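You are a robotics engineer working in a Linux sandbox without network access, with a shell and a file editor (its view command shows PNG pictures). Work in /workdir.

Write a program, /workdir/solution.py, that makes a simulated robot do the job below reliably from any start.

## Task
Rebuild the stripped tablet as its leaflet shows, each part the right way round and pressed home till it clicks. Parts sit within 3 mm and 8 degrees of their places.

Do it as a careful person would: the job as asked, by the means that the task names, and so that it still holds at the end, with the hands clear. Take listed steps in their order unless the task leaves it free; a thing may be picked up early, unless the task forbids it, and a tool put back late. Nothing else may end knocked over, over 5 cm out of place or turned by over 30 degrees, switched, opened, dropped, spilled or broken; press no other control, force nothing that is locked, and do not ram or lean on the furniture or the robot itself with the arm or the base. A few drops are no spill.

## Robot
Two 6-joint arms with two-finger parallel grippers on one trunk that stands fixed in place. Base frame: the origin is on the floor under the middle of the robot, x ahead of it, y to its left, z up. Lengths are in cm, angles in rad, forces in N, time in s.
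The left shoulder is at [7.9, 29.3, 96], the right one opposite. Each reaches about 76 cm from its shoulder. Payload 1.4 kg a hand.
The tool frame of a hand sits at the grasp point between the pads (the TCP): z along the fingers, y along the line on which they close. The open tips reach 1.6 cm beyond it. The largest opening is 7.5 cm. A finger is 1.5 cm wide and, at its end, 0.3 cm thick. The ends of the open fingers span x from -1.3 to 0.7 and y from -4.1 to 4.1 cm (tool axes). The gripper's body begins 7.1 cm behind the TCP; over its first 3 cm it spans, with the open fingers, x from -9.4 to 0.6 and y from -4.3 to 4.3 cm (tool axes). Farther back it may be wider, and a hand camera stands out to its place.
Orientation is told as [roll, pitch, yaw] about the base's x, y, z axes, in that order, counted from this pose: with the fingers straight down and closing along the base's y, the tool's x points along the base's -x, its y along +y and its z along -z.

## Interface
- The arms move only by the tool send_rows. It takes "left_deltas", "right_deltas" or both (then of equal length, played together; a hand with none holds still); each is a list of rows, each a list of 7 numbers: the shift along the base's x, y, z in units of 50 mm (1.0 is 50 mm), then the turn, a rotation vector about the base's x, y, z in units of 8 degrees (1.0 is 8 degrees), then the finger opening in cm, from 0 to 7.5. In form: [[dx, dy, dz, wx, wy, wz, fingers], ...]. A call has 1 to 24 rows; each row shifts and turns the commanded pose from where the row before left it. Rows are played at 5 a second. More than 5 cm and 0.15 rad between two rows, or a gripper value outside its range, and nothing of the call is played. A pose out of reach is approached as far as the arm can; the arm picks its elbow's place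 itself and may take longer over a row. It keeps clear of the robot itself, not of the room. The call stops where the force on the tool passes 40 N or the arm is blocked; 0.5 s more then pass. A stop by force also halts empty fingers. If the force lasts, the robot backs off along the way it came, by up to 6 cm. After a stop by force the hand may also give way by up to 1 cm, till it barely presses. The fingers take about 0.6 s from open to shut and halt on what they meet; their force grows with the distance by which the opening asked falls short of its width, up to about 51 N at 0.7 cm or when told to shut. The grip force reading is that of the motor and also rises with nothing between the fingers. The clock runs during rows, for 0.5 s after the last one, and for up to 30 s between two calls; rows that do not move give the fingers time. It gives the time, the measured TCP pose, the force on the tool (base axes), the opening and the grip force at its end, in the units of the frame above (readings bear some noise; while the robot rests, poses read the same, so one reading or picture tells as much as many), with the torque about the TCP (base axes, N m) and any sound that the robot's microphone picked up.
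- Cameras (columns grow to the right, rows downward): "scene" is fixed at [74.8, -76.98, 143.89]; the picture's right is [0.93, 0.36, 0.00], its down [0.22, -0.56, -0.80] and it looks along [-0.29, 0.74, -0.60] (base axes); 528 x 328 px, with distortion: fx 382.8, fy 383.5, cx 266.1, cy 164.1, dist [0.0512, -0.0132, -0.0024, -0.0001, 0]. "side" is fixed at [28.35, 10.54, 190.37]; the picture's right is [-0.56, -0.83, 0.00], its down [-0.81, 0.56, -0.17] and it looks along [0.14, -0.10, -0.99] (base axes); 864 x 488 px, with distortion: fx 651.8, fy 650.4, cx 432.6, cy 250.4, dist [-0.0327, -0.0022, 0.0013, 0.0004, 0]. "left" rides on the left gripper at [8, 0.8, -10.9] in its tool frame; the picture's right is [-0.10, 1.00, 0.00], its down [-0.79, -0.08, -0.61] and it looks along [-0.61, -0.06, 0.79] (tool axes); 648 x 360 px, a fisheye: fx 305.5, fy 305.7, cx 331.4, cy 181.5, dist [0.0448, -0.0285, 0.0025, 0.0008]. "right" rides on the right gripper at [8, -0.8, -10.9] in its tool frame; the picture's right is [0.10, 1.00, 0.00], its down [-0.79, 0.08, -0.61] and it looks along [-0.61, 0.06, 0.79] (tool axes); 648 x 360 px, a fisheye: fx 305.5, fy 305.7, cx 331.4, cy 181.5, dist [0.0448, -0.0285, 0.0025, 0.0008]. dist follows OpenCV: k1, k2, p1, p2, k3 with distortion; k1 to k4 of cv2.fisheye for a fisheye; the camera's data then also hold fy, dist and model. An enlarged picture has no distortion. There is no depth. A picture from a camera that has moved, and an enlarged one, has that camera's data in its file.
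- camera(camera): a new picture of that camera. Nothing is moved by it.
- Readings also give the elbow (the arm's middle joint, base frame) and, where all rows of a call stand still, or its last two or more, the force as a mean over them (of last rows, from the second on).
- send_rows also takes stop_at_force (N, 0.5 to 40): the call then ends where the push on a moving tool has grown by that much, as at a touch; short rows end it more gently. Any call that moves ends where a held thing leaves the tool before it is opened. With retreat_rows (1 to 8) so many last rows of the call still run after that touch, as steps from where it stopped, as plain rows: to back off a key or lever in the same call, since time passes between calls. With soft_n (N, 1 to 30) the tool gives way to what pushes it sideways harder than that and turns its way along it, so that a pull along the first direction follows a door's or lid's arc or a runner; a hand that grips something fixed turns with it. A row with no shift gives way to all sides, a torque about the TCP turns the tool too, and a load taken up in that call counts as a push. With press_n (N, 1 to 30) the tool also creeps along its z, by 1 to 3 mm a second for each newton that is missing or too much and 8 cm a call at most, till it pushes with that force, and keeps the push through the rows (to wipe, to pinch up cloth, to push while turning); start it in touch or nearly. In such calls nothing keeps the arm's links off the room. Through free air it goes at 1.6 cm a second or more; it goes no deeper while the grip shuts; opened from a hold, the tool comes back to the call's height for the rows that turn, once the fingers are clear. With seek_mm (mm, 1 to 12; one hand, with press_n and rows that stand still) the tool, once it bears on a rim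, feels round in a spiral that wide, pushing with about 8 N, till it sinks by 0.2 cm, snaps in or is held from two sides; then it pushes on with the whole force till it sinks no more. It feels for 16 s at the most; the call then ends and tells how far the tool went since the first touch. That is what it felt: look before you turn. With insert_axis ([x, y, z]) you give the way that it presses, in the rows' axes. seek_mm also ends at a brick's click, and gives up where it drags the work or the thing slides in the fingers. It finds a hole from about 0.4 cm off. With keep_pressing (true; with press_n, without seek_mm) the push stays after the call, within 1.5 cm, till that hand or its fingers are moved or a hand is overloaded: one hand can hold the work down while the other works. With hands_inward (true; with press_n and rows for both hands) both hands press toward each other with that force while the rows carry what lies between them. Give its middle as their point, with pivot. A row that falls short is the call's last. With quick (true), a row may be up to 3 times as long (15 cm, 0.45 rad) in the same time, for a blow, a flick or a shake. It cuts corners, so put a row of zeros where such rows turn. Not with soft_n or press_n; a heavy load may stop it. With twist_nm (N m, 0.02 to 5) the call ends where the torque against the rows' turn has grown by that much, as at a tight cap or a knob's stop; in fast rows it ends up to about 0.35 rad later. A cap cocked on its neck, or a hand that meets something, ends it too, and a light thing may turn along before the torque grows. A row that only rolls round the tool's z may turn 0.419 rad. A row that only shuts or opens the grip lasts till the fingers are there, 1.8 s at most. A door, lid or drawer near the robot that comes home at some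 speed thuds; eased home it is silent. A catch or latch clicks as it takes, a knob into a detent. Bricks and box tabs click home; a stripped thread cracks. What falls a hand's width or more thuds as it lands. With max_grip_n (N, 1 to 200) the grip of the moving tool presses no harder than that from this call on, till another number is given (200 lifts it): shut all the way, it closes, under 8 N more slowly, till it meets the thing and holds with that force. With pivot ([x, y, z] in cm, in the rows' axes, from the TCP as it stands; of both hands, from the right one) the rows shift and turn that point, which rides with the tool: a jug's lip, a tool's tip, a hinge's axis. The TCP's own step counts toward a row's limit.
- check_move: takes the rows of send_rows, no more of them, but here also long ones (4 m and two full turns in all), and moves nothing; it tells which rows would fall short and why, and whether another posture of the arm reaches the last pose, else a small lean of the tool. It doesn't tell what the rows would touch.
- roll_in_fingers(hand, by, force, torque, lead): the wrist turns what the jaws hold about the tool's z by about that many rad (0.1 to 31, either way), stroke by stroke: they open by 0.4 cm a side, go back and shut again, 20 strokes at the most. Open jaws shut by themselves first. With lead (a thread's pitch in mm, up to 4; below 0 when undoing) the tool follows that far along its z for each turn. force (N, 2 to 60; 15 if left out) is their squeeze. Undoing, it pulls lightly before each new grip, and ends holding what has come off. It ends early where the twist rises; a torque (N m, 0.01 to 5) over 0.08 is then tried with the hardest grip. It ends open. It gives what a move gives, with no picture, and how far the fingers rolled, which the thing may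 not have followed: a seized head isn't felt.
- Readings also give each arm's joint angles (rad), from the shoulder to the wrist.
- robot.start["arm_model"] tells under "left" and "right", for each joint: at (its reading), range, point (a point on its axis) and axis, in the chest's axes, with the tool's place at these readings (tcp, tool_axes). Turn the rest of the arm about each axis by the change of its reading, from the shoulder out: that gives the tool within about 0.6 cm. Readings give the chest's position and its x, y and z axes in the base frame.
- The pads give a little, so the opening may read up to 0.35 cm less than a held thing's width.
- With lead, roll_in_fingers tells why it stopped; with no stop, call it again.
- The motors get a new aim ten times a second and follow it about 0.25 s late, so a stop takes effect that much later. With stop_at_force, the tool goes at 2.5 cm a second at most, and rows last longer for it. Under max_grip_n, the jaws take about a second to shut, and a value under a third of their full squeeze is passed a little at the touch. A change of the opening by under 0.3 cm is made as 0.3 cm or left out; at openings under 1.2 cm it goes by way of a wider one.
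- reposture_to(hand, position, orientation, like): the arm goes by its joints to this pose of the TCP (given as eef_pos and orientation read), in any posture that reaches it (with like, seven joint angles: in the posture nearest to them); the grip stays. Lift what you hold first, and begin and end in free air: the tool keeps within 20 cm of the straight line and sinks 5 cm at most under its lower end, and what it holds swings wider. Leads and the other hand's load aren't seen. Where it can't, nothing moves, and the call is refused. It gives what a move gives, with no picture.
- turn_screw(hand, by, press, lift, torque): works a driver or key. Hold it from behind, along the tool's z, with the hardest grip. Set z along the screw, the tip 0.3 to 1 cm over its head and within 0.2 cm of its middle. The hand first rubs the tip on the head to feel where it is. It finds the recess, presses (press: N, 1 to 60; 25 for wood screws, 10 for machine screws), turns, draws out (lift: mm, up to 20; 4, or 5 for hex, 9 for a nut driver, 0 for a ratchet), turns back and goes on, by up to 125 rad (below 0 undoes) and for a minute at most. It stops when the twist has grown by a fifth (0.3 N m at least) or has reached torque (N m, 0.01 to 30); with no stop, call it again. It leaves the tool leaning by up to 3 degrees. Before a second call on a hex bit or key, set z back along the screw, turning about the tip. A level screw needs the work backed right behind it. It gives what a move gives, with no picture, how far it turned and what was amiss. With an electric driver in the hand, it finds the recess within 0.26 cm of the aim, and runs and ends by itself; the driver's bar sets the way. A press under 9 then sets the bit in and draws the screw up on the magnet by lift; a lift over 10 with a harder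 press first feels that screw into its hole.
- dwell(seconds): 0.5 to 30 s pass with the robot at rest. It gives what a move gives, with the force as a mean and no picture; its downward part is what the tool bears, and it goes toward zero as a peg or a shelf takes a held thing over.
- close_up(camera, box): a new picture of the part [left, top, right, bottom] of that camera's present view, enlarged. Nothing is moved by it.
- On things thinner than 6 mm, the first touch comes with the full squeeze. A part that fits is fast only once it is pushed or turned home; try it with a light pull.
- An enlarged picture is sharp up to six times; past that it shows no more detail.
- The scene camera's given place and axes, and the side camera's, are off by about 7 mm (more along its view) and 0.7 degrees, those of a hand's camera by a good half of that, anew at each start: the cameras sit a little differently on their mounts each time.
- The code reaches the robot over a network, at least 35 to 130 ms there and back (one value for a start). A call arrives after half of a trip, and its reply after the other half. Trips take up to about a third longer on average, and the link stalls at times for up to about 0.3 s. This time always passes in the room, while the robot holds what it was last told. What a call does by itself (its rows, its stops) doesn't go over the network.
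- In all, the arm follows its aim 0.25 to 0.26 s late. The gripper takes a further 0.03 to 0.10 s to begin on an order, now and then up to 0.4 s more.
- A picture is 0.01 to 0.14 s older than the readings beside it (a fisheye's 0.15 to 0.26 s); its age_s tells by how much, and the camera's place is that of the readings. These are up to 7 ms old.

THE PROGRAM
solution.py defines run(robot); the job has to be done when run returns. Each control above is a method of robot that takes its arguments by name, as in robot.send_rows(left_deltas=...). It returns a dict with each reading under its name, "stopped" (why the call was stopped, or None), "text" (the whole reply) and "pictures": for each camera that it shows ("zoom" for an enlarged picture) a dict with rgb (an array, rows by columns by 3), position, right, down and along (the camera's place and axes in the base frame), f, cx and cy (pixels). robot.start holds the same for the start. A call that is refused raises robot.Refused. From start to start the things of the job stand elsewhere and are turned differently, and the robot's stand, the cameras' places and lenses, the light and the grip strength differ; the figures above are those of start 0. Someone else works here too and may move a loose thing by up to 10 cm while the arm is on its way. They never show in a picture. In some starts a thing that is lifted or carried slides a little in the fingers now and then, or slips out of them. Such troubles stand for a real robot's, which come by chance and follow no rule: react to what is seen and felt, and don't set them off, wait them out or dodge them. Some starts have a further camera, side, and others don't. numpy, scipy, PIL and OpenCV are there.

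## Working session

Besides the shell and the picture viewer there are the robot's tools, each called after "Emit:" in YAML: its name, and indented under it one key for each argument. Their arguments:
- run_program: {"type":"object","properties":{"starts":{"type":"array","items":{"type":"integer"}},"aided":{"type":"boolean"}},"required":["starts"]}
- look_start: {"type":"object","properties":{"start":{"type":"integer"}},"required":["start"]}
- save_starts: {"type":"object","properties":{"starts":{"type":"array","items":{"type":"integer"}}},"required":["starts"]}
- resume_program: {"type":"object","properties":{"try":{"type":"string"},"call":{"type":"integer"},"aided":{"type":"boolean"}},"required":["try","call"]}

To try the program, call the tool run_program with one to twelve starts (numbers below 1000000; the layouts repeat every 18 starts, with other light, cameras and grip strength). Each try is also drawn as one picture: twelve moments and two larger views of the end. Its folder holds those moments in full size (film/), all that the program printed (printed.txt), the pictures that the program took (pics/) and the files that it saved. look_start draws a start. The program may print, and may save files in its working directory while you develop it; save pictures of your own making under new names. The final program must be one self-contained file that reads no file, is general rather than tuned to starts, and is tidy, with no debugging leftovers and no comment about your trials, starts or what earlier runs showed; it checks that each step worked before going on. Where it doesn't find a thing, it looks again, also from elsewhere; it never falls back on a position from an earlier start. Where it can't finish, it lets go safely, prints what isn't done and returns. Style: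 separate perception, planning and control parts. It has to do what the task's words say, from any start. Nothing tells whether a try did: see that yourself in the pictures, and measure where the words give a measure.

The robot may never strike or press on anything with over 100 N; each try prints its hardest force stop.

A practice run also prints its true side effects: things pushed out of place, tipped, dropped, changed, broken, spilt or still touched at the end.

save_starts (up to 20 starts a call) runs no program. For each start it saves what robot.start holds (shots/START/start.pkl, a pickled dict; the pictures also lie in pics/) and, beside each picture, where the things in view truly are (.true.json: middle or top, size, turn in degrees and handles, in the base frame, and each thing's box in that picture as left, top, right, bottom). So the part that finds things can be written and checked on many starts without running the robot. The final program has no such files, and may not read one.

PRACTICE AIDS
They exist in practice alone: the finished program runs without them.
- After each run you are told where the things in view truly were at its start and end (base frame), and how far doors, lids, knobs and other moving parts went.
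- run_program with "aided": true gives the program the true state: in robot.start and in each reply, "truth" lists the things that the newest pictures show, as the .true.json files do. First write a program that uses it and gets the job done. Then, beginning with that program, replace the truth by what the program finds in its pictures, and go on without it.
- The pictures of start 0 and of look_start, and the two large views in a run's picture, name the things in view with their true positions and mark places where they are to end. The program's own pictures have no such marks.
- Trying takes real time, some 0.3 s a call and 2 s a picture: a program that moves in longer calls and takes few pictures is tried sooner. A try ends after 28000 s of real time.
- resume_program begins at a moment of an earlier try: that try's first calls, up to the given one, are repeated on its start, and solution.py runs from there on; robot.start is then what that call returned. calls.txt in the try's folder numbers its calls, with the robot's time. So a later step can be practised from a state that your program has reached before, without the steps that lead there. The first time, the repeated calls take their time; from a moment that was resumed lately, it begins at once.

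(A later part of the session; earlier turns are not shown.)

Emit:
run_program:
  starts: [39,40,47,41,46,48,49,50,51,52,38,43]
  aided: true

```text
start 39: the program ran to its end; ended at 1729 s after 1391 calls; force stops 0; side effects: none; picture: runs/031_start39/film.png
truly, at the start (base frame, cm): tablet main board middle [41.5, -26.3, 75.6], turned -87.0 degrees; tablet socket board middle [42.1, -36.1, 75.7], turned -87.0 degrees; large shield can middle [34.8, -23.3, 75.5], turned -87.0 degrees; small shield can middle [35.1, -28.5, 75.5], turned -87.0 degrees; copper heat sink middle [35.5, -35.2, 75.5], turned -87.0 degrees; tablet ribbon middle [52.7, -40.2, 75.6], turned -87.0 degrees; rear camera middle [36.6, 33.0, 75.8], turned -91.0 degrees; selfie camera middle [36.5, 28.7, 75.7], turned -91.0 degrees; modem middle [36.0, -42.1, 75.6], turned -87.0 degrees; headphone socket middle [36.4, 24.4, 75.7], turned -91.0 degrees; vibration motor middle [42.5, -42.0, 75.6], turned -87.0 degrees; antenna middle [36.3, 19.2, 75.7], turned -91.0 degrees; antenna middle [42.1, 20.6, 75.7], turned -91.0 degrees; tablet speaker middle [42.3, 31.0, 75.8], turned -91.0 degrees; tablet speaker middle [42.2, 26.0, 75.8], turned -91.0 degrees; tablet battery middle [41.1, -1.8, 75.0], turned 21.0 degrees
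truly, at the end (base frame, cm): tablet main board middle [52.8, -1.8, 74.7], turned -91.0 degrees; tablet socket board middle [40.8, -1.4, 74.8], turned -92.0 degrees; large shield can middle [53.4, -0.4, 75.0], turned -91.0 degrees; small shield can middle [53.3, -3.6, 75.0], turned -91.0 degrees; copper heat sink middle [53.4, -1.8, 75.3], turned -92.0 degrees; tablet ribbon middle [46.2, -1.6, 75.0], turned -92.0 degrees; rear camera middle [53.3, 7.4, 74.9], turned -92.0 degrees; selfie camera middle [53.8, 4.6, 74.8], turned -93.0 degrees; modem middle [49.1, 7.8, 74.8], turned -92.0 degrees; headphone socket middle [47.2, -12.2, 74.9], turned -89.0 degrees; vibration motor middle [46.1, -10.0, 74.8], turned -92.0 degrees; antenna middle [50.7, -11.3, 74.8], turned -92.0 degrees; antenna middle [53.7, -9.2, 74.8], turned -92.0 degrees; tablet speaker middle [42.1, -10.6, 74.9], turned -92.0 degrees; tablet speaker middle [42.7, 7.8, 74.9], turned -92.0 degrees; tablet battery middle [46.0, -5.5, 74.9], turned -92.0 degrees
Done: every part has clicked home.
calls 1391 pics 424 clock 1729 real 1892 cpu 154

start 40: the program ran to its end; ended at 1573 s after 1275 calls; force stops 0; side effects: none; picture: runs/031_start40/film.png
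truly, at the start (base frame, cm): tablet main board middle [45.9, -16.8, 75.6], turned -90.0 degrees; tablet socket board middle [45.9, -26.6, 75.7], turned -90.0 degrees; large shield can middle [39.4, -13.4, 75.5], turned -90.0 degrees; small shield can middle [39.4, -18.6, 75.5], turned -90.0 degrees; copper heat sink middle [39.4, -25.3, 75.5], turned -90.0 degrees; tablet ribbon middle [56.3, -31.2, 75.6], turned -90.0 degrees; rear camera middle [40.2, 46.2, 75.8], turned -86.0 degrees; selfie camera middle [40.5, 42.0, 75.7], turned -86.0 degrees; modem middle [39.5, -32.2, 75.6], turned -90.0 degrees; headphone socket middle [40.9, 37.6, 75.7], turned -86.0 degrees; vibration motor middle [46.0, -32.5, 75.6], turned -90.0 degrees; antenna middle [41.2, 32.4, 75.7], turned -86.0 degrees; antenna middle [46.8, 34.4, 75.7], turned -86.0 degrees; tablet speaker middle [46.1, 44.8, 75.8], turned -86.0 degrees; tablet speaker middle [46.5, 39.8, 75.8], turned -86.0 degrees; tablet battery middle [70.9, 15.0, 74.5], turned -169.0 degrees
truly, at the end (base frame, cm): tablet main board middle [58.1, 7.6, 74.7], turned -91.0 degrees; tablet socket board middle [46.1, 7.8, 74.8], turned -91.0 degrees; large shield can middle [58.7, 8.9, 75.0], turned -91.0 degrees; small shield can middle [58.6, 5.7, 75.0], turned -91.0 degrees; copper heat sink middle [58.7, 7.5, 75.3], turned -91.0 degrees; tablet ribbon middle [51.5, 7.7, 75.0], turned -91.0 degrees; rear camera middle [58.5, 16.8, 74.9], turned -91.0 degrees; selfie camera middle [59.0, 13.9, 74.8], turned -93.0 degrees; modem middle [54.3, 17.0, 74.8], turned -91.0 degrees; headphone socket middle [52.6, -2.9, 74.9], turned -94.0 degrees; vibration motor middle [51.5, -0.7, 74.8], turned -91.0 degrees; antenna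 middle [59.1, 0.1, 74.8], turned -91.0 degrees; antenna middle [56.1, -2.0, 74.8], turned -92.0 degrees; tablet speaker middle [47.5, -1.4, 74.9], turned -91.0 degrees; tablet speaker middle [47.9, 17.0, 74.9], turned -91.0 degrees; tablet battery middle [51.6, 11.7, 74.9], turned -91.0 degrees
Done: every part has clicked home.
calls 1275 pics 390 clock 1573 real 1718 cpu 155

start 47: the program ran to its end; ended at 2248 s after 1771 calls; force stops 0; side effects: none; picture: runs/031_start47/film.png
truly, at the start (base frame, cm): tablet main board middle [56.6, -19.5, 75.6], turned -96.0 degrees; tablet socket board middle [55.5, -29.3, 75.7], turned -96.0 degrees; large shield can middle [50.5, -15.4, 75.5], turned -96.0 degrees; small shield can middle [50.0, -20.6, 75.5], turned -96.0 degrees; copper heat sink middle [49.2, -27.2, 75.5], turned -96.0 degrees; tablet ribbon middle [65.3, -35.0, 75.6], turned -96.0 degrees; rear camera middle [46.3, 37.4, 75.8], turned -84.0 degrees; selfie camera middle [46.8, 33.2, 75.7], turned -84.0 degrees; modem middle [48.5, -34.1, 75.6], turned -96.0 degrees; headphone socket middle [47.2, 28.9, 75.7], turned -84.0 degrees; vibration motor middle [54.9, -35.1, 75.6], turned -96.0 degrees; antenna middle [47.7, 23.7, 75.7], turned -84.0 degrees; antenna middle [53.3, 25.8, 75.7], turned -84.0 degrees; tablet speaker middle [52.3, 36.1, 75.8], turned -84.0 degrees; tablet speaker middle [52.8, 31.2, 75.8], turned -84.0 degrees; tablet battery middle [73.2, -12.5, 74.8], turned -14.0 degrees
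truly, at the end (base frame, cm): tablet main board middle [65.2, 2.4, 74.7], turned -103.0 degrees; tablet socket board middle [53.5, 5.2, 74.8], turned -104.0 degrees; large shield can middle [66.1, 3.6, 75.0], turned -104.0 degrees; small shield can middle [65.3, 0.5, 75.0], turned -103.0 degrees; copper heat sink middle [65.8, 2.2, 75.3], turned -103.0 degrees; tablet ribbon middle [58.8, 3.9, 75.0], turned -104.0 degrees; rear camera middle [67.5, 11.3, 74.9], turned -104.0 degrees; selfie camera middle [67.4, 8.4, 74.8], turned -104.0 degrees; modem middle [63.5, 12.5, 74.8], turned -103.0 degrees; headphone socket middle [57.6, -6.7, 74.9], turned -103.0 degrees; vibration motor middle [57.0, -4.3, 74.8], turned -107.0 degrees; antenna middle [64.6, -5.1, 74.8], turned -104.0 degrees; antenna middle [61.2, -6.5, 74.8], turned -103.0 degrees; tablet speaker middle [52.9, -4.1, 74.9], turned -103.0 degrees; tablet speaker middle [57.2, 13.8, 74.9], turned -103.0 degrees; tablet battery middle [57.8, 0.0, 74.9], turned -103.0 degrees
Done: every part has clicked home.
calls 1771 pics 536 clock 2248 real 2540 cpu 195

start 41: the program ran to its end; ended at 1361 s after 1123 calls; force stops 0; side effects: none; picture: runs/031_start41/film.png
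truly, at the start (base frame, cm): tablet main board middle [42.6, -27.5, 75.6], turned -86.0 degrees; tablet socket board middle [43.3, -37.2, 75.7], turned -86.0 degrees; large shield can middle [35.9, -24.5, 75.5], turned -86.0 degrees; small shield can middle [36.2, -29.7, 75.5], turned -86.0 degrees; copper heat sink middle [36.7, -36.4, 75.5], turned -86.0 degrees; tablet ribbon middle [54.0, -41.1, 75.6], turned -86.0 degrees; rear camera middle [33.3, 28.8, 75.8], turned -88.0 degrees; selfie camera middle [33.5, 24.6, 75.7], turned -88.0 degrees; modem middle [37.2, -43.2, 75.6], turned -86.0 degrees; headphone socket middle [33.6, 20.3, 75.7], turned -88.0 degrees; vibration motor middle [43.7, -43.1, 75.6], turned -86.0 degrees; antenna middle [33.7, 15.1, 75.7], turned -88.0 degrees; antenna middle [39.4, 16.8, 75.7], turned -88.0 degrees; tablet speaker middle [39.1, 27.2, 75.8], turned -88.0 degrees; tablet speaker middle [39.3, 22.2, 75.8], turned -88.0 degrees; tablet battery middle [56.5, -19.8, 75.2], turned 28.0 degrees
truly, at the end (base frame, cm): tablet main board middle [49.3, -2.1, 74.7], turned -91.0 degrees; tablet socket board middle [37.3, -1.9, 74.8], turned -91.0 degrees; large shield can middle [49.9, -0.7, 75.0], turned -91.0 degrees; small shield can middle [49.8, -3.9, 75.0], turned -91.0 degrees; copper heat sink middle [49.9, -2.1, 75.3], turned -92.0 degrees; tablet ribbon middle [42.7, -2.0, 75.0], turned -91.0 degrees; rear camera middle [49.6, 7.1, 74.9], turned -91.0 degrees; selfie camera middle [50.2, 4.3, 74.8], turned -91.0 degrees; modem middle [45.4, 7.4, 74.8], turned -91.0 degrees; headphone socket middle [43.9, -12.6, 74.9], turned -92.0 degrees; vibration motor middle [42.7, -10.4, 74.8], turned -100.0 degrees;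 antenna middle [47.3, -11.7, 74.8], turned -91.0 degrees; antenna middle [50.3, -9.5, 74.8], turned -90.0 degrees; tablet speaker middle [38.7, -11.1, 74.9], turned -91.0 degrees; tablet speaker middle [39.0, 7.3, 74.9], turned -91.0 degrees; tablet battery middle [42.6, -6.0, 74.9], turned -91.0 degrees
Done: every part has clicked home.
calls 1123 pics 353 clock 1361 real 1564 cpu 149

start 46: the program ran to its end; ended at 2667 s after 2114 calls; force stops 1, the hardest at 40 N; side effects: none; picture: runs/031_start46/film.png
truly, at the start (base frame, cm): tablet main board middle [34.0, -19.3, 75.6], turned -82.0 degrees; tablet socket board middle [35.4, -29.0, 75.7], turned -82.0 degrees; large shield can middle [27.1, -16.8, 75.5], turned -82.0 degrees; small shield can middle [27.8, -22.0, 75.5], turned -82.0 degrees; copper heat sink middle [28.8, -28.6, 75.5], turned -82.0 degrees; tablet ribbon middle [46.3, -32.1, 75.6], turned -82.0 degrees; rear camera middle [23.2, 46.9, 75.8], turned -89.0 degrees; selfie camera middle [23.3, 42.7, 75.7], turned -89.0 degrees; modem middle [29.8, -35.4, 75.6], turned -82.0 degrees; headphone socket middle [23.3, 38.3, 75.7], turned -89.0 degrees; vibration motor middle [36.3, -34.8, 75.6], turned -82.0 degrees; antenna middle [23.4, 33.1, 75.7], turned -89.0 degrees; antenna middle [29.1, 34.8, 75.7], turned -89.0 degrees; tablet speaker middle [29.0, 45.2, 75.8], turned -89.0 degrees; tablet speaker middle [29.1, 40.2, 75.8], turned -89.0 degrees; tablet battery middle [54.2, 4.8, 74.5], turned -64.0 degrees
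truly, at the end (base frame, cm): tablet main board middle [43.7, 7.0, 74.7], turned -91.0 degrees; tablet socket board middle [31.7, 7.2, 74.8], turned -90.0 degrees; large shield can middle [44.3, 8.4, 75.0], turned -92.0 degrees; small shield can middle [44.3, 5.2, 75.0], turned -90.0 degrees; copper heat sink middle [44.3, 7.0, 75.3], turned -92.0 degrees; tablet ribbon middle [37.1, 7.1, 75.0], turned -91.0 degrees; rear camera middle [44.0, 16.2, 74.9], turned -90.0 degrees; selfie camera middle [44.6, 13.4, 74.8], turned -91.0 degrees; modem middle [39.8, 16.5, 74.8], turned -90.0 degrees; headphone socket middle [38.3, -3.5, 74.9], turned -91.0 degrees; vibration motor middle [37.2, -1.3, 74.8], turned -90.0 degrees; antenna middle [41.8, -2.6, 74.8], turned -91.0 degrees; antenna middle [44.8, -0.4, 74.8], turned -91.0 degrees; tablet speaker middle [33.2, -2.0, 74.9], turned -91.0 degrees; tablet speaker middle [33.4, 16.4, 74.9], turned -90.0 degrees; tablet battery middle [37.1, 11.1, 74.9], turned -90.0 degrees
Not done (stopped in row 5 (left hand): the arm was blocked (hand on something outside); the commanded pose is now the measured one): cover.
calls 2114 pics 579 clock 2667 real 3422 cpu 194

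start 48: the program ran to its end; ended at 1015 s after 703 calls; force stops 0; side effects: none; picture: runs/031_start48/film.png
truly, at the start (base frame, cm): tablet main board middle [43.5, -16.3, 75.6], turned -65.0 degrees; tablet socket board middle [47.6, -25.2, 75.7], turned -65.0 degrees; large shield can middle [36.1, -16.0, 75.5], turned -65.0 degrees; small shield can middle [38.3, -20.7, 75.5], turned -65.0 degrees; copper heat sink middle [41.2, -26.7, 75.5], turned -65.0 degrees; tablet ribbon middle [59.0, -25.0, 75.6], turned -65.0 degrees; rear camera middle [34.8, 52.6, 75.8], turned -91.0 degrees; selfie camera middle [34.8, 48.4, 75.7], turned -91.0 degrees; modem middle [44.1, -33.0, 75.6], turned -65.0 degrees; headphone socket middle [34.7, 44.0, 75.7], turned -91.0 degrees; vibration motor middle [50.1, -30.5, 75.6], turned -65.0 degrees; antenna middle [34.6, 38.8, 75.7], turned -91.0 degrees; antenna middle [40.4, 40.2, 75.7], turned -91.0 degrees; tablet speaker middle [40.5, 50.6, 75.8], turned -91.0 degrees; tablet speaker middle [40.5, 45.6, 75.8], turned -91.0 degrees; tablet battery middle [38.3, 7.8, 74.9], turned 20.0 degrees
truly, at the end (base frame, cm): tablet main board middle [50.2, 13.9, 74.7], turned -88.0 degrees; tablet socket board middle [47.6, -25.2, 75.7], turned -65.0 degrees; large shield can middle [36.1, -16.0, 75.5], turned -65.0 degrees; small shield can middle [38.3, -20.7, 75.5], turned -65.0 degrees; copper heat sink middle [41.2, -26.7, 75.5], turned -65.0 degrees; tablet ribbon middle [59.0, -25.0, 75.6], turned -65.0 degrees; rear camera middle [34.8, 52.6, 75.8], turned -91.0 degrees; selfie camera middle [34.8, 48.4, 75.7], turned -91.0 degrees; modem middle [44.1, -33.0, 75.6], turned -65.0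 degrees; headphone socket middle [34.7, 44.0, 75.7], turned -91.0 degrees; vibration motor middle [50.1, -30.5, 75.6], turned -65.0 degrees; antenna middle [34.6, 38.8, 75.7], turned -91.0 degrees; antenna middle [40.4, 40.2, 75.7], turned -91.0 degrees; tablet speaker middle [40.5, 50.6, 75.8], turned -91.0 degrees; tablet speaker middle [40.5, 45.6, 75.8], turned -91.0 degrees; tablet battery middle [40.4, -4.0, 74.5], turned -90.0 degrees
Not done (stopped in row 4 (left hand): the arm was blocked (hand on something outside); the commanded pose is now the measured one): main board, socket board, large can, small can, heat sink, ribbon, modem, selfie camera, rear camera, motor, headphone socket, antenna, antenna, speaker, speaker, battery, battery, cover.
calls 703 pics 192 clock 1015 real 1186 cpu 190

start 49: the program ran to its end; ended at 2049 s after 1653 calls; force stops 0; side effects: none; picture: runs/031_start49/film.png
truly, at the start (base frame, cm): tablet main board middle [46.2, -27.2, 75.6], turned -60.0 degrees; tablet socket board middle [51.2, -35.7, 75.7], turned -60.0 degrees; large shield can middle [38.9, -27.6, 75.5], turned -60.0 degrees; small shield can middle [41.5, -32.0, 75.5], turned -60.0 degrees; copper heat sink middle [44.9, -37.8, 75.5], turned -60.0 degrees; tablet ribbon middle [62.5, -34.5, 75.6], turned -60.0 degrees; rear camera middle [43.6, 39.4, 75.8], turned -99.0 degrees; selfie camera middle [42.9, 35.2, 75.7], turned -99.0 degrees; modem middle [48.4, -43.8, 75.6], turned -60.0 degrees; headphone socket middle [42.2, 30.9, 75.7], turned -99.0 degrees; vibration motor middle [54.2, -40.7, 75.6], turned -60.0 degrees; antenna middle [41.4, 25.8, 75.7], turned -99.0 degrees; antenna middle [47.3, 26.4, 75.7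], turned -99.0 degrees; tablet speaker middle [48.9, 36.7, 75.8], turned -99.0 degrees; tablet speaker middle [48.1, 31.8, 75.8], turned -99.0 degrees; tablet battery middle [45.1, 2.6, 75.0], turned 54.0 degrees
truly, at the end (base frame, cm): tablet main board middle [58.4, 2.8, 74.7], turned -90.0 degrees; tablet socket board middle [46.4, 2.9, 74.8], turned -91.0 degrees; large shield can middle [59.0, 4.2, 75.0], turned -88.0 degrees; small shield can middle [59.0, 1.0, 75.0], turned -92.0 degrees; copper heat sink middle [59.0, 2.8, 75.3], turned -89.0 degrees; tablet ribbon middle [51.9, 2.8, 75.0], turned -90.0 degrees; rear camera middle [58.7, 12.0, 74.9], turned -91.0 degrees; selfie camera middle [59.3, 9.2, 74.8], turned -91.0 degrees; modem middle [54.5, 12.2, 74.8], turned -90.0 degrees; headphone socket middle [53.2, -7.8, 74.9], turned -91.0 degrees; vibration motor middle [52.0, -5.6, 74.8], turned -90.0 degrees; antenna middle [56.6, -6.8, 74.8], turned -90.0 degrees; antenna middle [59.6, -4.6, 74.8], turned -90.0 degrees; tablet speaker middle [48.0, -6.3, 74.9], turned -90.0 degrees; tablet speaker middle [48.1, 12.1, 74.9], turned -90.0 degrees; tablet battery middle [51.8, -1.2, 74.9], turned -90.0 degrees
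Done: every part has clicked home.
calls 1653 pics 478 clock 2049 real 2361 cpu 226

start 50: the program ran to its end; ended at 1721 s after 1374 calls; force stops 0; side effects: none; picture: runs/031_start50/film.png
truly, at the start (base frame, cm): tablet main board middle [43.7, -5.9, 75.6], turned -84.0 degrees; tablet socket board middle [44.7, -15.6, 75.7], turned -84.0 degrees; large shield can middle [36.9, -3.1, 75.5], turned -84.0 degrees; small shield can middle [37.4, -8.2, 75.5], turned -84.0 degrees; copper heat sink middle [38.1, -14.9, 75.5], turned -84.0 degrees; tablet ribbon middle [55.4, -19.2, 75.6], turned -84.0 degrees; rear camera middle [24.6, 48.5, 75.8], turned -78.0 degrees; selfie camera middle [25.4, 44.3, 75.7], turned -78.0 degrees; modem middle [38.7, -21.8, 75.6], turned -84.0 degrees; headphone socket middle [26.3, 40.0, 75.7], turned -78.0 degrees; vibration motor middle [45.2, -21.4, 75.6], turned -84.0 degrees; antenna middle [27.4, 35.0, 75.7], turned -78.0 degrees; antenna middle [32.7, 37.6, 75.7], turned -78.0 degrees; tablet speaker middle [30.6, 47.8, 75.8], turned -78.0 degrees; tablet speaker middle [31.6, 42.9, 75.8], turned -78.0 degrees; tablet battery middle [57.2, 25.4, 74.5], turned -51.0 degrees
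truly, at the end (base frame, cm): tablet main board middle [47.2, 17.8, 74.7], turned -90.0 degrees; tablet socket board middle [35.2, 17.8, 74.8], turned -91.0 degrees; large shield can middle [47.8, 19.2, 75.0], turned -90.0 degrees; small shield can middle [47.8, 16.0, 75.0], turned -90.0 degrees; copper heat sink middle [47.8, 17.8, 75.3], turned -90.0 degrees; tablet ribbon middle [40.6, 17.8, 75.0], turned -90.0 degrees; rear camera middle [47.4, 27.0, 74.9], turned -89.0 degrees; selfie camera middle [48.0, 24.2, 74.8], turned -91.0 degrees; modem middle [43.2, 27.2, 74.8], turned -90.0 degrees; headphone socket middle [41.9, 7.2, 74.9], turned -91.0 degrees; vibration motor middle [40.7, 9.4, 74.8], turned -89.0 degrees; antenna middle [45.3, 8.2, 74.8], turned -91.0 degrees; antenna middle [48.3, 10.4, 74.8], turned -91.0 degrees; tablet speaker middle [36.7, 8.6, 74.9], turned -91.0 degrees; tablet speaker middle [36.8, 27.0, 74.9], turned -90.0 degrees; tablet battery middle [40.6, 21.8, 74.9], turned -90.0 degrees
Done: every part has clicked home.
calls 1374 pics 434 clock 1721 real 2108 cpu 164

start 51: the program ran to its end; ended at 1642 s after 1369 calls; force stops 0; side effects: none; picture: runs/031_start51/film.png
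truly, at the start (base frame, cm): tablet main board middle [51.3, -5.1, 75.6], turned -85.0 degrees; tablet socket board middle [52.1, -14.9, 75.7], turned -85.0 degrees; large shield can middle [44.6, -2.2, 75.5], turned -85.0 degrees; small shield can middle [45.0, -7.3, 75.5], turned -85.0 degrees; copper heat sink middle [45.5, -14.0, 75.5], turned -85.0 degrees; tablet ribbon middle [62.8, -18.7, 75.6], turned -85.0 degrees; rear camera middle [38.4, 54.4, 75.8], turned -95.0 degrees; selfie camera middle [38.1, 50.1, 75.7], turned -95.0 degrees; modem middle [46.0, -20.9, 75.6], turned -85.0 degrees; headphone socket middle [37.7, 45.8, 75.7], turned -95.0 degrees; vibration motor middle [52.5, -20.7, 75.6], turned -85.0 degrees; antenna middle [37.2, 40.6, 75.7], turned -95.0 degrees; antenna middle [43.1, 41.6, 75.7], turned -95.0 degrees; tablet speaker middle [44.0, 52.0, 75.8], turned -95.0 degrees; tablet speaker middle [43.6, 47.0, 75.8], turned -95.0 degrees; tablet battery middle [64.1, -6.8, 75.7], turned 144.0 degrees
truly, at the end (base frame, cm): tablet main board middle [58.9, 18.0, 74.7], turned -89.0 degrees; tablet socket board middle [46.9, 17.9, 74.8], turned -89.0 degrees; large shield can middle [59.5, 19.4, 75.0], turned -90.0 degrees; small shield can middle [59.6, 16.2, 75.0], turned -90.0 degrees; copper heat sink middle [59.5, 18.0, 75.2], turned -90.0 degrees; tablet ribbon middle [52.4, 18.0, 75.0], turned -89.0 degrees; rear camera middle [59.1, 27.2, 74.9], turned -90.0 degrees; selfie camera middle [59.7, 24.5, 74.8], turned -91.0 degrees; modem middle [54.9, 27.4, 74.8], turned -90.0 degrees; headphone socket middle [53.8, 7.4, 74.9], turned -90.0 degrees; vibration motor middle [52.6, 9.6, 74.8], turned -92.0 degrees; antenna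 middle [57.2, 8.4, 74.8], turned -90.0 degrees; antenna middle [60.2, 10.7, 74.8], turned -90.0 degrees; tablet speaker middle [48.6, 8.8, 74.9], turned -90.0 degrees; tablet speaker middle [48.5, 27.2, 74.9], turned -90.0 degrees; tablet battery middle [52.4, 14.0, 74.9], turned -90.0 degrees
Done: every part has clicked home.
calls 1369 pics 399 clock 1642 real 1787 cpu 166

start 52: the program ran to its end; ended at 1302 s after 1089 calls; force stops 0; side effects: none; picture: runs/031_start52/film.png
truly, at the start (base frame, cm): tablet main board middle [41.1, -8.9, 75.6], turned -104.0 degrees; tablet socket board middle [38.7, -18.4, 75.7], turned -104.0 degrees; large shield can middle [35.6, -4.0, 75.5], turned -104.0 degrees; small shield can middle [34.3, -9.0, 75.5], turned -104.0 degrees; copper heat sink middle [32.7, -15.5, 75.5], turned -104.0 degrees; tablet ribbon middle [47.7, -25.4, 75.6], turned -104.0 degrees; rear camera middle [24.3, 42.6, 75.8], turned -86.0 degrees; selfie camera middle [24.5, 38.3, 75.7], turned -86.0 degrees; modem middle [31.1, -22.2, 75.6], turned -104.0 degrees; headphone socket middle [24.8, 34.0, 75.7], turned -86.0 degrees; vibration motor middle [37.3, -24.1, 75.6], turned -104.0 degrees; antenna middle [25.1, 28.8, 75.7], turned -86.0 degrees; antenna middle [30.8, 30.7, 75.7], turned -86.0 degrees; tablet speaker middle [30.1, 41.1, 75.8], turned -86.0 degrees; tablet speaker middle [30.4, 36.1, 75.8], turned -86.0 degrees; tablet battery middle [50.4, -13.9, 75.7], turned 55.0 degrees
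truly, at the end (base frame, cm): tablet main board middle [44.6, 12.8, 74.7], turned -90.0 degrees; tablet socket board middle [32.6, 12.8, 74.8], turned -91.0 degrees; large shield can middle [45.2, 14.2, 75.0], turned -90.0 degrees; small shield can middle [45.1, 11.0, 75.0], turned -90.0 degrees; copper heat sink middle [45.2, 12.8, 75.3], turned -90.0 degrees; tablet ribbon middle [38.0, 12.8, 75.0], turned -90.0 degrees; rear camera middle [44.8, 22.0, 74.9], turned -90.0 degrees; selfie camera middle [45.4, 19.2, 74.8], turned -90.0 degrees; modem middle [40.6, 22.2, 74.8], turned -90.0 degrees; headphone socket middle [39.3, 2.2, 74.9], turned -90.0 degrees; vibration motor middle [38.1, 4.4, 74.8], turned -90.0 degrees; antenna middle [42.7, 3.2, 74.8], turned -90.0 degrees; antenna middle [45.7, 5.4, 74.8], turned -90.0 degrees; tablet speaker middle [34.1, 3.6, 74.9], turned -90.0 degrees; tablet speaker middle [34.2, 22.0, 74.9], turned -90.0 degrees; tablet battery middle [37.9, 8.8, 74.9], turned -90.0 degrees
Done: every part has clicked home.
calls 1089 pics 343 clock 1302 real 1447 cpu 113

start 38: the program ran to its end; ended at 1777 s after 1381 calls; force stops 0; side effects: none; picture: runs/031_start38/film.png
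truly, at the start (base frame, cm): tablet main board middle [58.3, -27.3, 75.6], turned -102.0 degrees; tablet socket board middle [56.3, -36.9, 75.7], turned -102.0 degrees; large shield can middle [52.7, -22.6, 75.5], turned -102.0 degrees; small shield can middle [51.6, -27.7, 75.5], turned -102.0 degrees; copper heat sink middle [50.3, -34.3, 75.5], turned -102.0 degrees; tablet ribbon middle [65.5, -43.6, 75.6], turned -102.0 degrees; rear camera middle [48.1, 37.8, 75.8], turned -107.0 degrees; selfie camera middle [46.9, 33.8, 75.7], turned -107.0 degrees; modem middle [48.9, -41.0, 75.6], turned -102.0 degrees; headphone socket middle [45.7, 29.6, 75.7], turned -107.0 degrees; vibration motor middle [55.2, -42.7, 75.6], turned -102.0 degrees; antenna middle [44.2, 24.6, 75.7], turned -107.0 degrees; antenna middle [50.1, 24.5, 75.7], turned -107.0 degrees; tablet speaker middle [53.1, 34.4, 75.8], turned -107.0 degrees; tablet speaker middle [51.7, 29.6, 75.8], turned -107.0 degrees; tablet battery middle [44.4, -16.7, 74.5], turned -90.0 degrees
truly, at the end (base frame, cm): tablet main board middle [62.3, -2.3, 74.7], turned -94.0 degrees; tablet socket board middle [50.3, -1.6, 74.8], turned -93.0 degrees; large shield can middle [63.0, -1.0, 75.0], turned -94.0 degrees; small shield can middle [62.8, -4.2, 75.0], turned -94.0 degrees; copper heat sink middle [62.9, -2.4, 75.3], turned -95.0 degrees; tablet ribbon middle [55.8, -2.0, 75.0], turned -94.0 degrees; rear camera middle [63.0, 6.8, 74.9], turned -94.0 degrees; selfie camera middle [63.5, 4.0, 74.8], turned -94.0 degrees; modem middle [58.9, 7.3, 74.8], turned -93.0 degrees; headphone socket middle [56.5, -12.6, 74.9], turned -94.0 degrees; vibration motor middle [55.4, -10.3, 74.8], turned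 -94.0 degrees; antenna middle [60.0, -11.8, 74.8], turned -94.0 degrees; antenna middle [63.1, -9.8, 74.8], turned -93.0 degrees; tablet speaker middle [51.4, -10.9, 74.9], turned -93.0 degrees; tablet speaker middle [52.5, 7.5, 74.9], turned -93.0 degrees; tablet battery middle [55.5, -5.9, 74.9], turned -93.0 degrees
Done: every part has clicked home.
calls 1381 pics 421 clock 1777 real 2060 cpu 198

start 43: the program ran to its end; ended at 1442 s after 1223 calls; force stops 0; side effects: none; picture: runs/031_start43/film.png
truly, at the start (base frame, cm): tablet main board middle [47.2, -3.1, 75.6], turned -84.0 degrees; tablet socket board middle [48.3, -12.8, 75.7], turned -84.0 degrees; large shield can middle [40.3, -0.4, 75.5], turned -84.0 degrees; small shield can middle [40.9, -5.5, 75.5], turned -84.0 degrees; copper heat sink middle [41.7, -12.2, 75.5], turned -84.0 degrees; tablet ribbon middle [59.1, -16.3, 75.6], turned -84.0 degrees; rear camera middle [28.3, 50.2, 75.8], turned -69.0 degrees; selfie camera middle [29.9, 46.2, 75.7], turned -69.0 degrees; modem middle [42.4, -19.1, 75.6], turned -84.0 degrees; headphone socket middle [31.4, 42.2, 75.7], turned -69.0 degrees; vibration motor middle [48.9, -18.7, 75.6], turned -84.0 degrees; antenna middle [33.3, 37.3, 75.7], turned -69.0 degrees; antenna middle [38.1, 40.8, 75.7], turned -69.0 degrees; tablet speaker middle [34.3, 50.5, 75.8], turned -69.0 degrees; tablet speaker middle [36.2, 45.9, 75.8], turned -69.0 degrees; tablet battery middle [61.0, 10.9, 74.5], turned 147.0 degrees
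truly, at the end (base frame, cm): tablet main board middle [49.2, 17.6, 74.7], turned -91.0 degrees; tablet socket board middle [37.2, 17.8, 74.8], turned -90.0 degrees; large shield can middle [49.9, 19.0, 75.0], turned -91.0 degrees; small shield can middle [49.8, 15.8, 75.0], turned -91.0 degrees; copper heat sink middle [49.8, 17.6, 75.3], turned -91.0 degrees; tablet ribbon middle [42.7, 17.8, 75.0], turned -89.0 degrees; rear camera middle [49.6, 26.8, 74.9], turned -91.0 degrees; selfie camera middle [50.1, 24.0, 74.8], turned -89.0 degrees; modem middle [45.4, 27.1, 74.8], turned -91.0 degrees; headphone socket middle [43.9, 7.1, 74.9], turned -92.0 degrees; vibration motor middle [42.7, 9.4, 74.8], turned -104.0 degrees; antenna middle [50.3, 10.2, 74.8], turned -91.0 degrees; antenna middle [47.3, 8.1, 74.8], turned -91.0 degrees; tablet speaker middle [38.7, 8.6, 74.9], turned -91.0 degrees; tablet speaker middle [39.0, 27.0, 74.9], turned -91.0 degrees; tablet battery middle [42.7, 21.8, 74.9], turned -91.0 degrees
Done: every part has clicked home.
calls 1223 pics 387 clock 1442 real 1632 cpu 134
```

```bash
cd /workdir; python sm.py 031
```

```text
031_start38 surv@6 74s; clea@58 39s; clea@87 134s [battery is not where it was,J*2,shell or a tray has moved]; mainboar@172 177s L3 P2 f24 [main board is not where it w,POP,J*2,shell or a tray has moved,main board can't be taken as]; sockboar@296 59s f12; largcan@344 56s f12; smalcan@395 54s f12; heatsink@444 57s f18; ribb@491 57s; mode@543 63s f18; selfcame@593 63s; rearcame@645 47s; moto@691 60s; headsock@742 122s L4; ante@847 104s L2; ante@932 101s L2; spea@1014 65s f18; spea@1067 67s f18; batt@1118 80s f12; batt@1181 81s L2 f12 [battery has moved]; cove@1240 200s f24 [arm was blocked ,shell or a tray has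 moved]
031_start39 surv@6 79s; clea@58 102s L2; clea@133 176s L3 l7 [shell or a tray has moved]; mainboar@266 140s L3 f24 [fingers missed main board*2]; sockboar@367 104s L2 f12; largcan@454 69s f24; smalcan@509 56s f12; heatsink@557 77s f18; ribb@622 44s; mode@665 88s f24; selfcame@739 60s; rearcame@793 71s; moto@861 66s; headsock@922 49s; ante@962 112s L2; ante@1052 42s; spea@1092 62s f18; spea@1142 66s f24 [arm was blocked ,J*2]; batt@1200 75s f24; batt@1262 60s f18; cove@1311 115s L2 f30 [cover has moved,shell or a tray has moved]
031_start40 surv@6 84s; clea@61 20s [shell or a tray has moved]; mainboar@77 74s f24 [arm was blocked ]; sockboar@142 48s; largcan@184 103s L2 f18; smalcan@272 65s f12; heatsink@331 115s L2 f24 [slid]; ribb@421 48s; mode@462 112s L2 f30 [slid]; selfcame@551 56s; rearcame@603 51s; moto@650 47s; headsock@696 70s; ante@751 55s; ante@799 75s l3 [J]; spea@866 62s f30; spea@919 61s f24; batt@970 107s f18; batt@1048 66s f18; cove@1098 240s L3 f30 [cover is not where it was,held thing left tool,cover is not in fingers,shell or a tray has moved]
031_start41 surv@6 72s; clea@59 33s; mainboar@89 65s l3 f18; sockboar@145 64s f12; largcan@203 60s f24; smalcan@256 55s f12; heatsink@305 65s f18; ribb@362 51s [J]; mode@411 152s L2 f24 [modem is not where it was,slid*2]; selfcame@517 64s; rearcame@570 58s; moto@620 57s; headsock@669 58s; ante@720 63s; ante@778 54s; spea@827 61s f24; spea@878 66s f12; batt@933 63s f12; batt@981 83s f12; cove@1046 97s f24
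031_start43 surv@6 81s; mainboar@60 71s f18; sockboar@124 103s f12; largcan@218 52s f18; smalcan@266 52s f12; heatsink@316 65s f18; ribb@375 104s L2; mode@459 119s L2 f30; selfcame@561 53s [J]; rearcame@614 54s; moto@668 64s; headsock@722 42s; ante@758 60s; ante@813 39s; spea@851 54s f24; spea@897 60s f18; batt@951 107s f12; batt@1031 113s L2 f12; cove@1122 128s L2 f24
031_start46 surv@6 81s; mainboar@63 102s f24; sockboar@157 63s f12; largcan@212 73s f18; smalcan@270 141s l4 f12 [J]; heatsink@407 243s L2 l4 f24 [J*4,right hand out of reach, app]; ribb@647 59s; mode@697 108s L2 f18; selfcame@780 64s; rearcame@833 58s; moto@879 57s; headsock@926 73s; ante@986 66s l3; ante@1042 71s l3; spea@1104 60s f30; spea@1155 57s f18; batt@1201 101s f18; batt@1280 112s L2 f12; cove@1366 1063s L7 P23 f30 [cover has moved,force on tool passed its lim,arm was blocked *6]
031_start47 surv@6 79s; clea@58 95s L2 [held thing left tool,battery is not in fingers]; clea@132 54s [shell or a tray has moved*2]; mainboar@170 114s f18; sockboar@265 443s L8 l10 P2 f12 [slid,arm was blocked ,J*6]; largcan@650 114s L2 f18; smalcan@735 82s f12; heatsink@800 141s L2 f18; ribb@918 88s L2 [fingers missed ribbon]; mode@990 101s L2 f24; selfcame@1067 60s; rearcame@1121 65s; moto@1176 67s f12; headsock@1228 44s; ante@1263 69s; ante@1319 41s; spea@1353 59s f18; spea@1402 67s f18; batt@1456 63s f18; batt@1503 176s L2 f12 [arm was blocked ,held thing left tool,battery is not in fingers]; cove@1626 211s f18 [shell or a tray has moved*2]
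031_start48 surv@6 68s; clea@59 39s; clea@93 164s; mainboar@183 735s L8 P17 f30 [J*16,POP*2,fingers missed main board*5,held thing left tool*2,arm was blocked *15,main board is not in fingers]
031_start49 surv@6 86s; clea@61 94s L2; clea@136 125s L2 [shell or a tray has moved]; mainboar@226 144s L2 l5 f24 [J*3]; sockboar@354 63s; largcan@403 95s l3 f18; smalcan@490 68s f18; heatsink@548 72s f24; ribb@605 68s; mode@665 198s L4 f30 [held thing left tool,modem is not in fingers,fingers missed modem]; selfcame@805 58s; rearcame@859 36s; moto@893 67s f12; headsock@951 73s l3; ante@1017 67s; ante@1077 62s; spea@1132 63s f30; spea@1188 74s l3 f18; batt@1256 62s f18; batt@1310 213s L2 P5 f12 [POP]; cove@1484 245s L5 f30 [cover is not where it was*3,J,shell or a tray has moved]
031_start50 surv@6 82s; mainboar@60 85s f24; sockboar@131 351s L8 f12 [J*12,slid*8]; largcan@440 63s f30; smalcan@490 57s f12; heatsink@537 77s l3 f18; ribb@600 144s L3 [out of reach,ribbon is not where it was]; mode@699 112s L2 f30; selfcame@781 66s; rearcame@833 63s [slid]; moto@882 59s [POP]; headsock@930 69s; ante@984 60s; ante@1035 42s; spea@1074 56s f18; spea@1121 66s f18; batt@1177 76s L2 f12 [battery has moved]; batt@1238 75s L2 f18 [battery has moved]; cove@1297 99s L2 f30 [cover has moved]
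031_start51 surv@6 68s; clea@52 35s; mainboar@83 117s L2 f18 [fingers missed main board]; sockboar@171 118s L2 f12; largcan@269 54s f18; smalcan@322 47s f12; heatsink@367 129s L2 f24 [J*2]; ribb@479 120s L2; mode@587 106s L2 f24 [slid]; selfcame@676 48s; rearcame@721 58s; moto@773 104s L2 l4; headsock@862 53s; ante@909 54s; ante@957 70s; spea@1023 48s f18; spea@1067 61s f24; batt@1124 49s f12; batt@1168 170s L2 f18 [J*2]; cove@1285 111s f30
031_start52 surv@6 90s; clea@64 43s; mainboar@99 69s f18; sockboar@159 55s; largcan@205 67s f24; smalcan@263 48s f12; heatsink@309 65s f18; ribb@369 70s; mode@427 68s f24; selfcame@481 63s L2; rearcame@536 57s; moto@584 55s; headsock@634 67s; ante@693 58s; ante@745 40s; spea@785 54s f18; spea@833 59s f24; batt@884 57s f18; batt@932 113s L2 f18; cove@1018 84s f24
```

```bash
cd /workdir; cat lg.py; python lg.py 031_start48 183 420 | cut -c1-210 | head -120
```

```text
"""lg.py RUN [from [to]] [-v]: compact log"""
import sys,re
a=[x for x in sys.argv[1:] if x[0]!='-']; v='-v' in sys.argv; s='-s' in sys.argv
lo=int(a[1]) if len(a)>1 else 0; hi=int(a[2]) if len(a)>2 else 10**9
run=0; last=None
for l in open(f'/workdir/runs/{a[0]}/log.txt'):
    m=re.match(r'\s*(\d+)\s+([\d.]+)\s+(.*)',l)
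    if not m: print(l.rstrip()); continue
    n=int(m[1]); t=re.sub(r'\s+',' ',m[3]).replace('[ ','[').replace(' ]',']')
    if not lo<=n<=hi: continue
    if t[0]=='#':
        if v and 'hunt' not in t: print('    ',t)
        continue
    if t.startswith('servo') and not (v or s): run+=1; last=t.split('|e|')[1]; continue
    if t.startswith('HEARD') and 'snap' in t: continue
    if run: print('   servo x%d e%s'%(run,last)); run=0
    print(n,t[:170])
183 found battery 0.82 [41.052 -7.691 74.236] yaw -90 tilt 1
183 shell at [0. 0. 0. 0. 0. 0.]
183 CHECKPOINT 183 == fit main board pics 88 real 422s cpu 108s
183 route left cost 5.1 + 0.2 pitch 28 at [-3.759 0. -0.12] w 4.0 open 4.5 6.0 final tilt 0.00
   servo x1 e 2.6
193 JUMP [-0.369 0.051 -0.12 -0. -0.011 0.001] doubt 0.09
195 JUMP [-0.361 0.059 -0.124 -0. -0.011 0.001] doubt 0.09
   servo x4 e 0.7
207 closed w 3.92 tips at [-3.997 0.002 -0.196]
   servo x5 e 0.9
229 landed [-0.002 0.055 0.019 0.005 -0.005 -0.003] gap -0.02 drop 0.21
233 lies [0.042 -0.014 0. 0. 0. -0.032]
   servo x2 e 0.8
244 pushed 12 lag 6.7 tip [-0.197 -0.055 0.117]
245 pushed 18 lag 9.4 tip [-0.176 -0.049 0.065]
247 HEARD heard: pop
248 route left cost 0.6 + 0.2 pitch 20 at [-0.25 0. -0.12] w 4.0 open 4.5 6.0 final tilt 0.00
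   servo x2 e 0.7
262 SETBACK the fingers missed the main board
   servo x1 e 0.9
271 pushed 12 lag 6.5 tip [-0.112 -0.209 0.192]
272 pushed 18 lag 9.2 tip [-0.14 -0.213 0.199]
273 pushed 24 lag 11.8 tip [-0.126 -0.203 0.089]
274 HEARD heard: pop
277 route left cost 1.0 + 0.4 pitch 0 at [-1.3 0. -0.12] w 4.0 open 4.5 6.0 final tilt 0.00
   servo x3 e 0.7
290 STOPPED send_rows stopped in row 1 (left hand): the held thing left the tool; the commanded pose is now the measured one
291 STOPPED send_rows stopped in row 4 (left hand): the held thing left the tool; the commanded pose is now the measured one
292 SETBACK stopped in row 1 (left hand): the held thing left the tool; the commanded pose is now the measured one
   servo x2 e 0.4
304 pushed 12 lag 6.7 tip [-0.016 0.026 0.084]
305 pushed 18 lag 9.4 tip [-0.027 0. 0.094]
306 pushed 24 lag 12.0 tip [-0.028 0.007 0.06]
307 STOPPED send_rows stopped in row 5 (left hand): the arm was blocked (hand on something outside); the commanded pose is now the measured one
309 SETBACK stopped in row 5 (left hand): the arm was blocked (hand on something outside); the commanded pose is now the measured one
   servo x2 e 0.4
320 pushed 12 lag 6.1 tip [-0.059 -0.116 0.102]
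321 pushed 18 lag 8.6 tip [-0.05 -0.128 0.111]
322 pushed 24 lag 11.0 tip [-0.052 -0.194 0.125]
323 pushed 30 lag 13.4 tip [-0.056 -0.177 0.065]
324 STOPPED send_rows stopped in row 4 (left hand): the arm was blocked (hand on something outside); the commanded pose is now the measured one
326 SETBACK stopped in row 4 (left hand): the arm was blocked (hand on something outside); the commanded pose is now the measured one
326 route left cost 1.4 + 0.2 pitch 10 at [-4. 0. -0.12] w 4.0 open 4.5 6.0 final tilt 0.00
330 JUMP [0.009 0.496 -0.005 -0.001 0.001 0.005] doubt 0.16
332 JUMP [-0.004 0.493 -0.005 -0.001 0.001 0.005] doubt 0.16
   servo x2 e 0.4
344 SETBACK the fingers missed the main board
   servo x2 e 0.7
356 pushed 12 lag 5.9 tip [-0.129 -0.248 0.078]
357 pushed 18 lag 8.3 tip [-0.113 -0.212 0.079]
358 pushed 24 lag 10.7 tip [-0.119 -0.225 0.08]
359 pushed 30 lag 13.0 tip [-0.129 -0.259 0.086]
360 STOPPED send_rows stopped in row 4 (left hand): the arm was blocked (hand on something outside); the commanded pose is now the measured one
362 SETBACK stopped in row 4 (left hand): the arm was blocked (hand on something outside); the commanded pose is now the measured one
   servo x2 e 0.1
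373 pushed 12 lag 6.0 tip [-0.044 -0.133 0.06]
374 pushed 18 lag 8.5 tip [-0.044 -0.135 0.05]
375 pushed 24 lag 11.0 tip [-0.032 -0.11 0.048]
376 STOPPED send_rows stopped in row 5 (left hand): the arm was blocked (hand on something outside); the commanded pose is now the measured one
378 SETBACK stopped in row 5 (left hand): the arm was blocked (hand on something outside); the commanded pose is now the measured one
378 route left cost 1.8 + 0.2 pitch 20 at [3.35 0. -0.12] w 4.0 open 4.5 6.0 final tilt 0.00
   servo x2 e 1.2
393 SETBACK the fingers missed the main board
   servo x2 e 0.7
405 pushed 12 lag 6.6 tip [-0.213 -0.276 0.005]
406 pushed 18 lag 9.3 tip [-0.198 -0.25 0.024]
407 pushed 24 lag 11.8 tip [-0.187 -0.285 -0.006]
408 pushed 30 lag 14.4 tip [-0.199 -0.305 0.016]
409 STOPPED send_rows stopped in row 5 (left hand): the arm was blocked (hand on something outside); the commanded pose is now the measured one
411 SETBACK stopped in row 5 (left hand): the arm was blocked (hand on something outside); the commanded pose is now the measured one
414 JUMP [-0.12 -0.78 -0.158 0.014 0.004 0.005] doubt 0.20
416 JUMP [-0.12 -0.664 -0.173 0.009 0.004 -0.002] doubt 0.20
```

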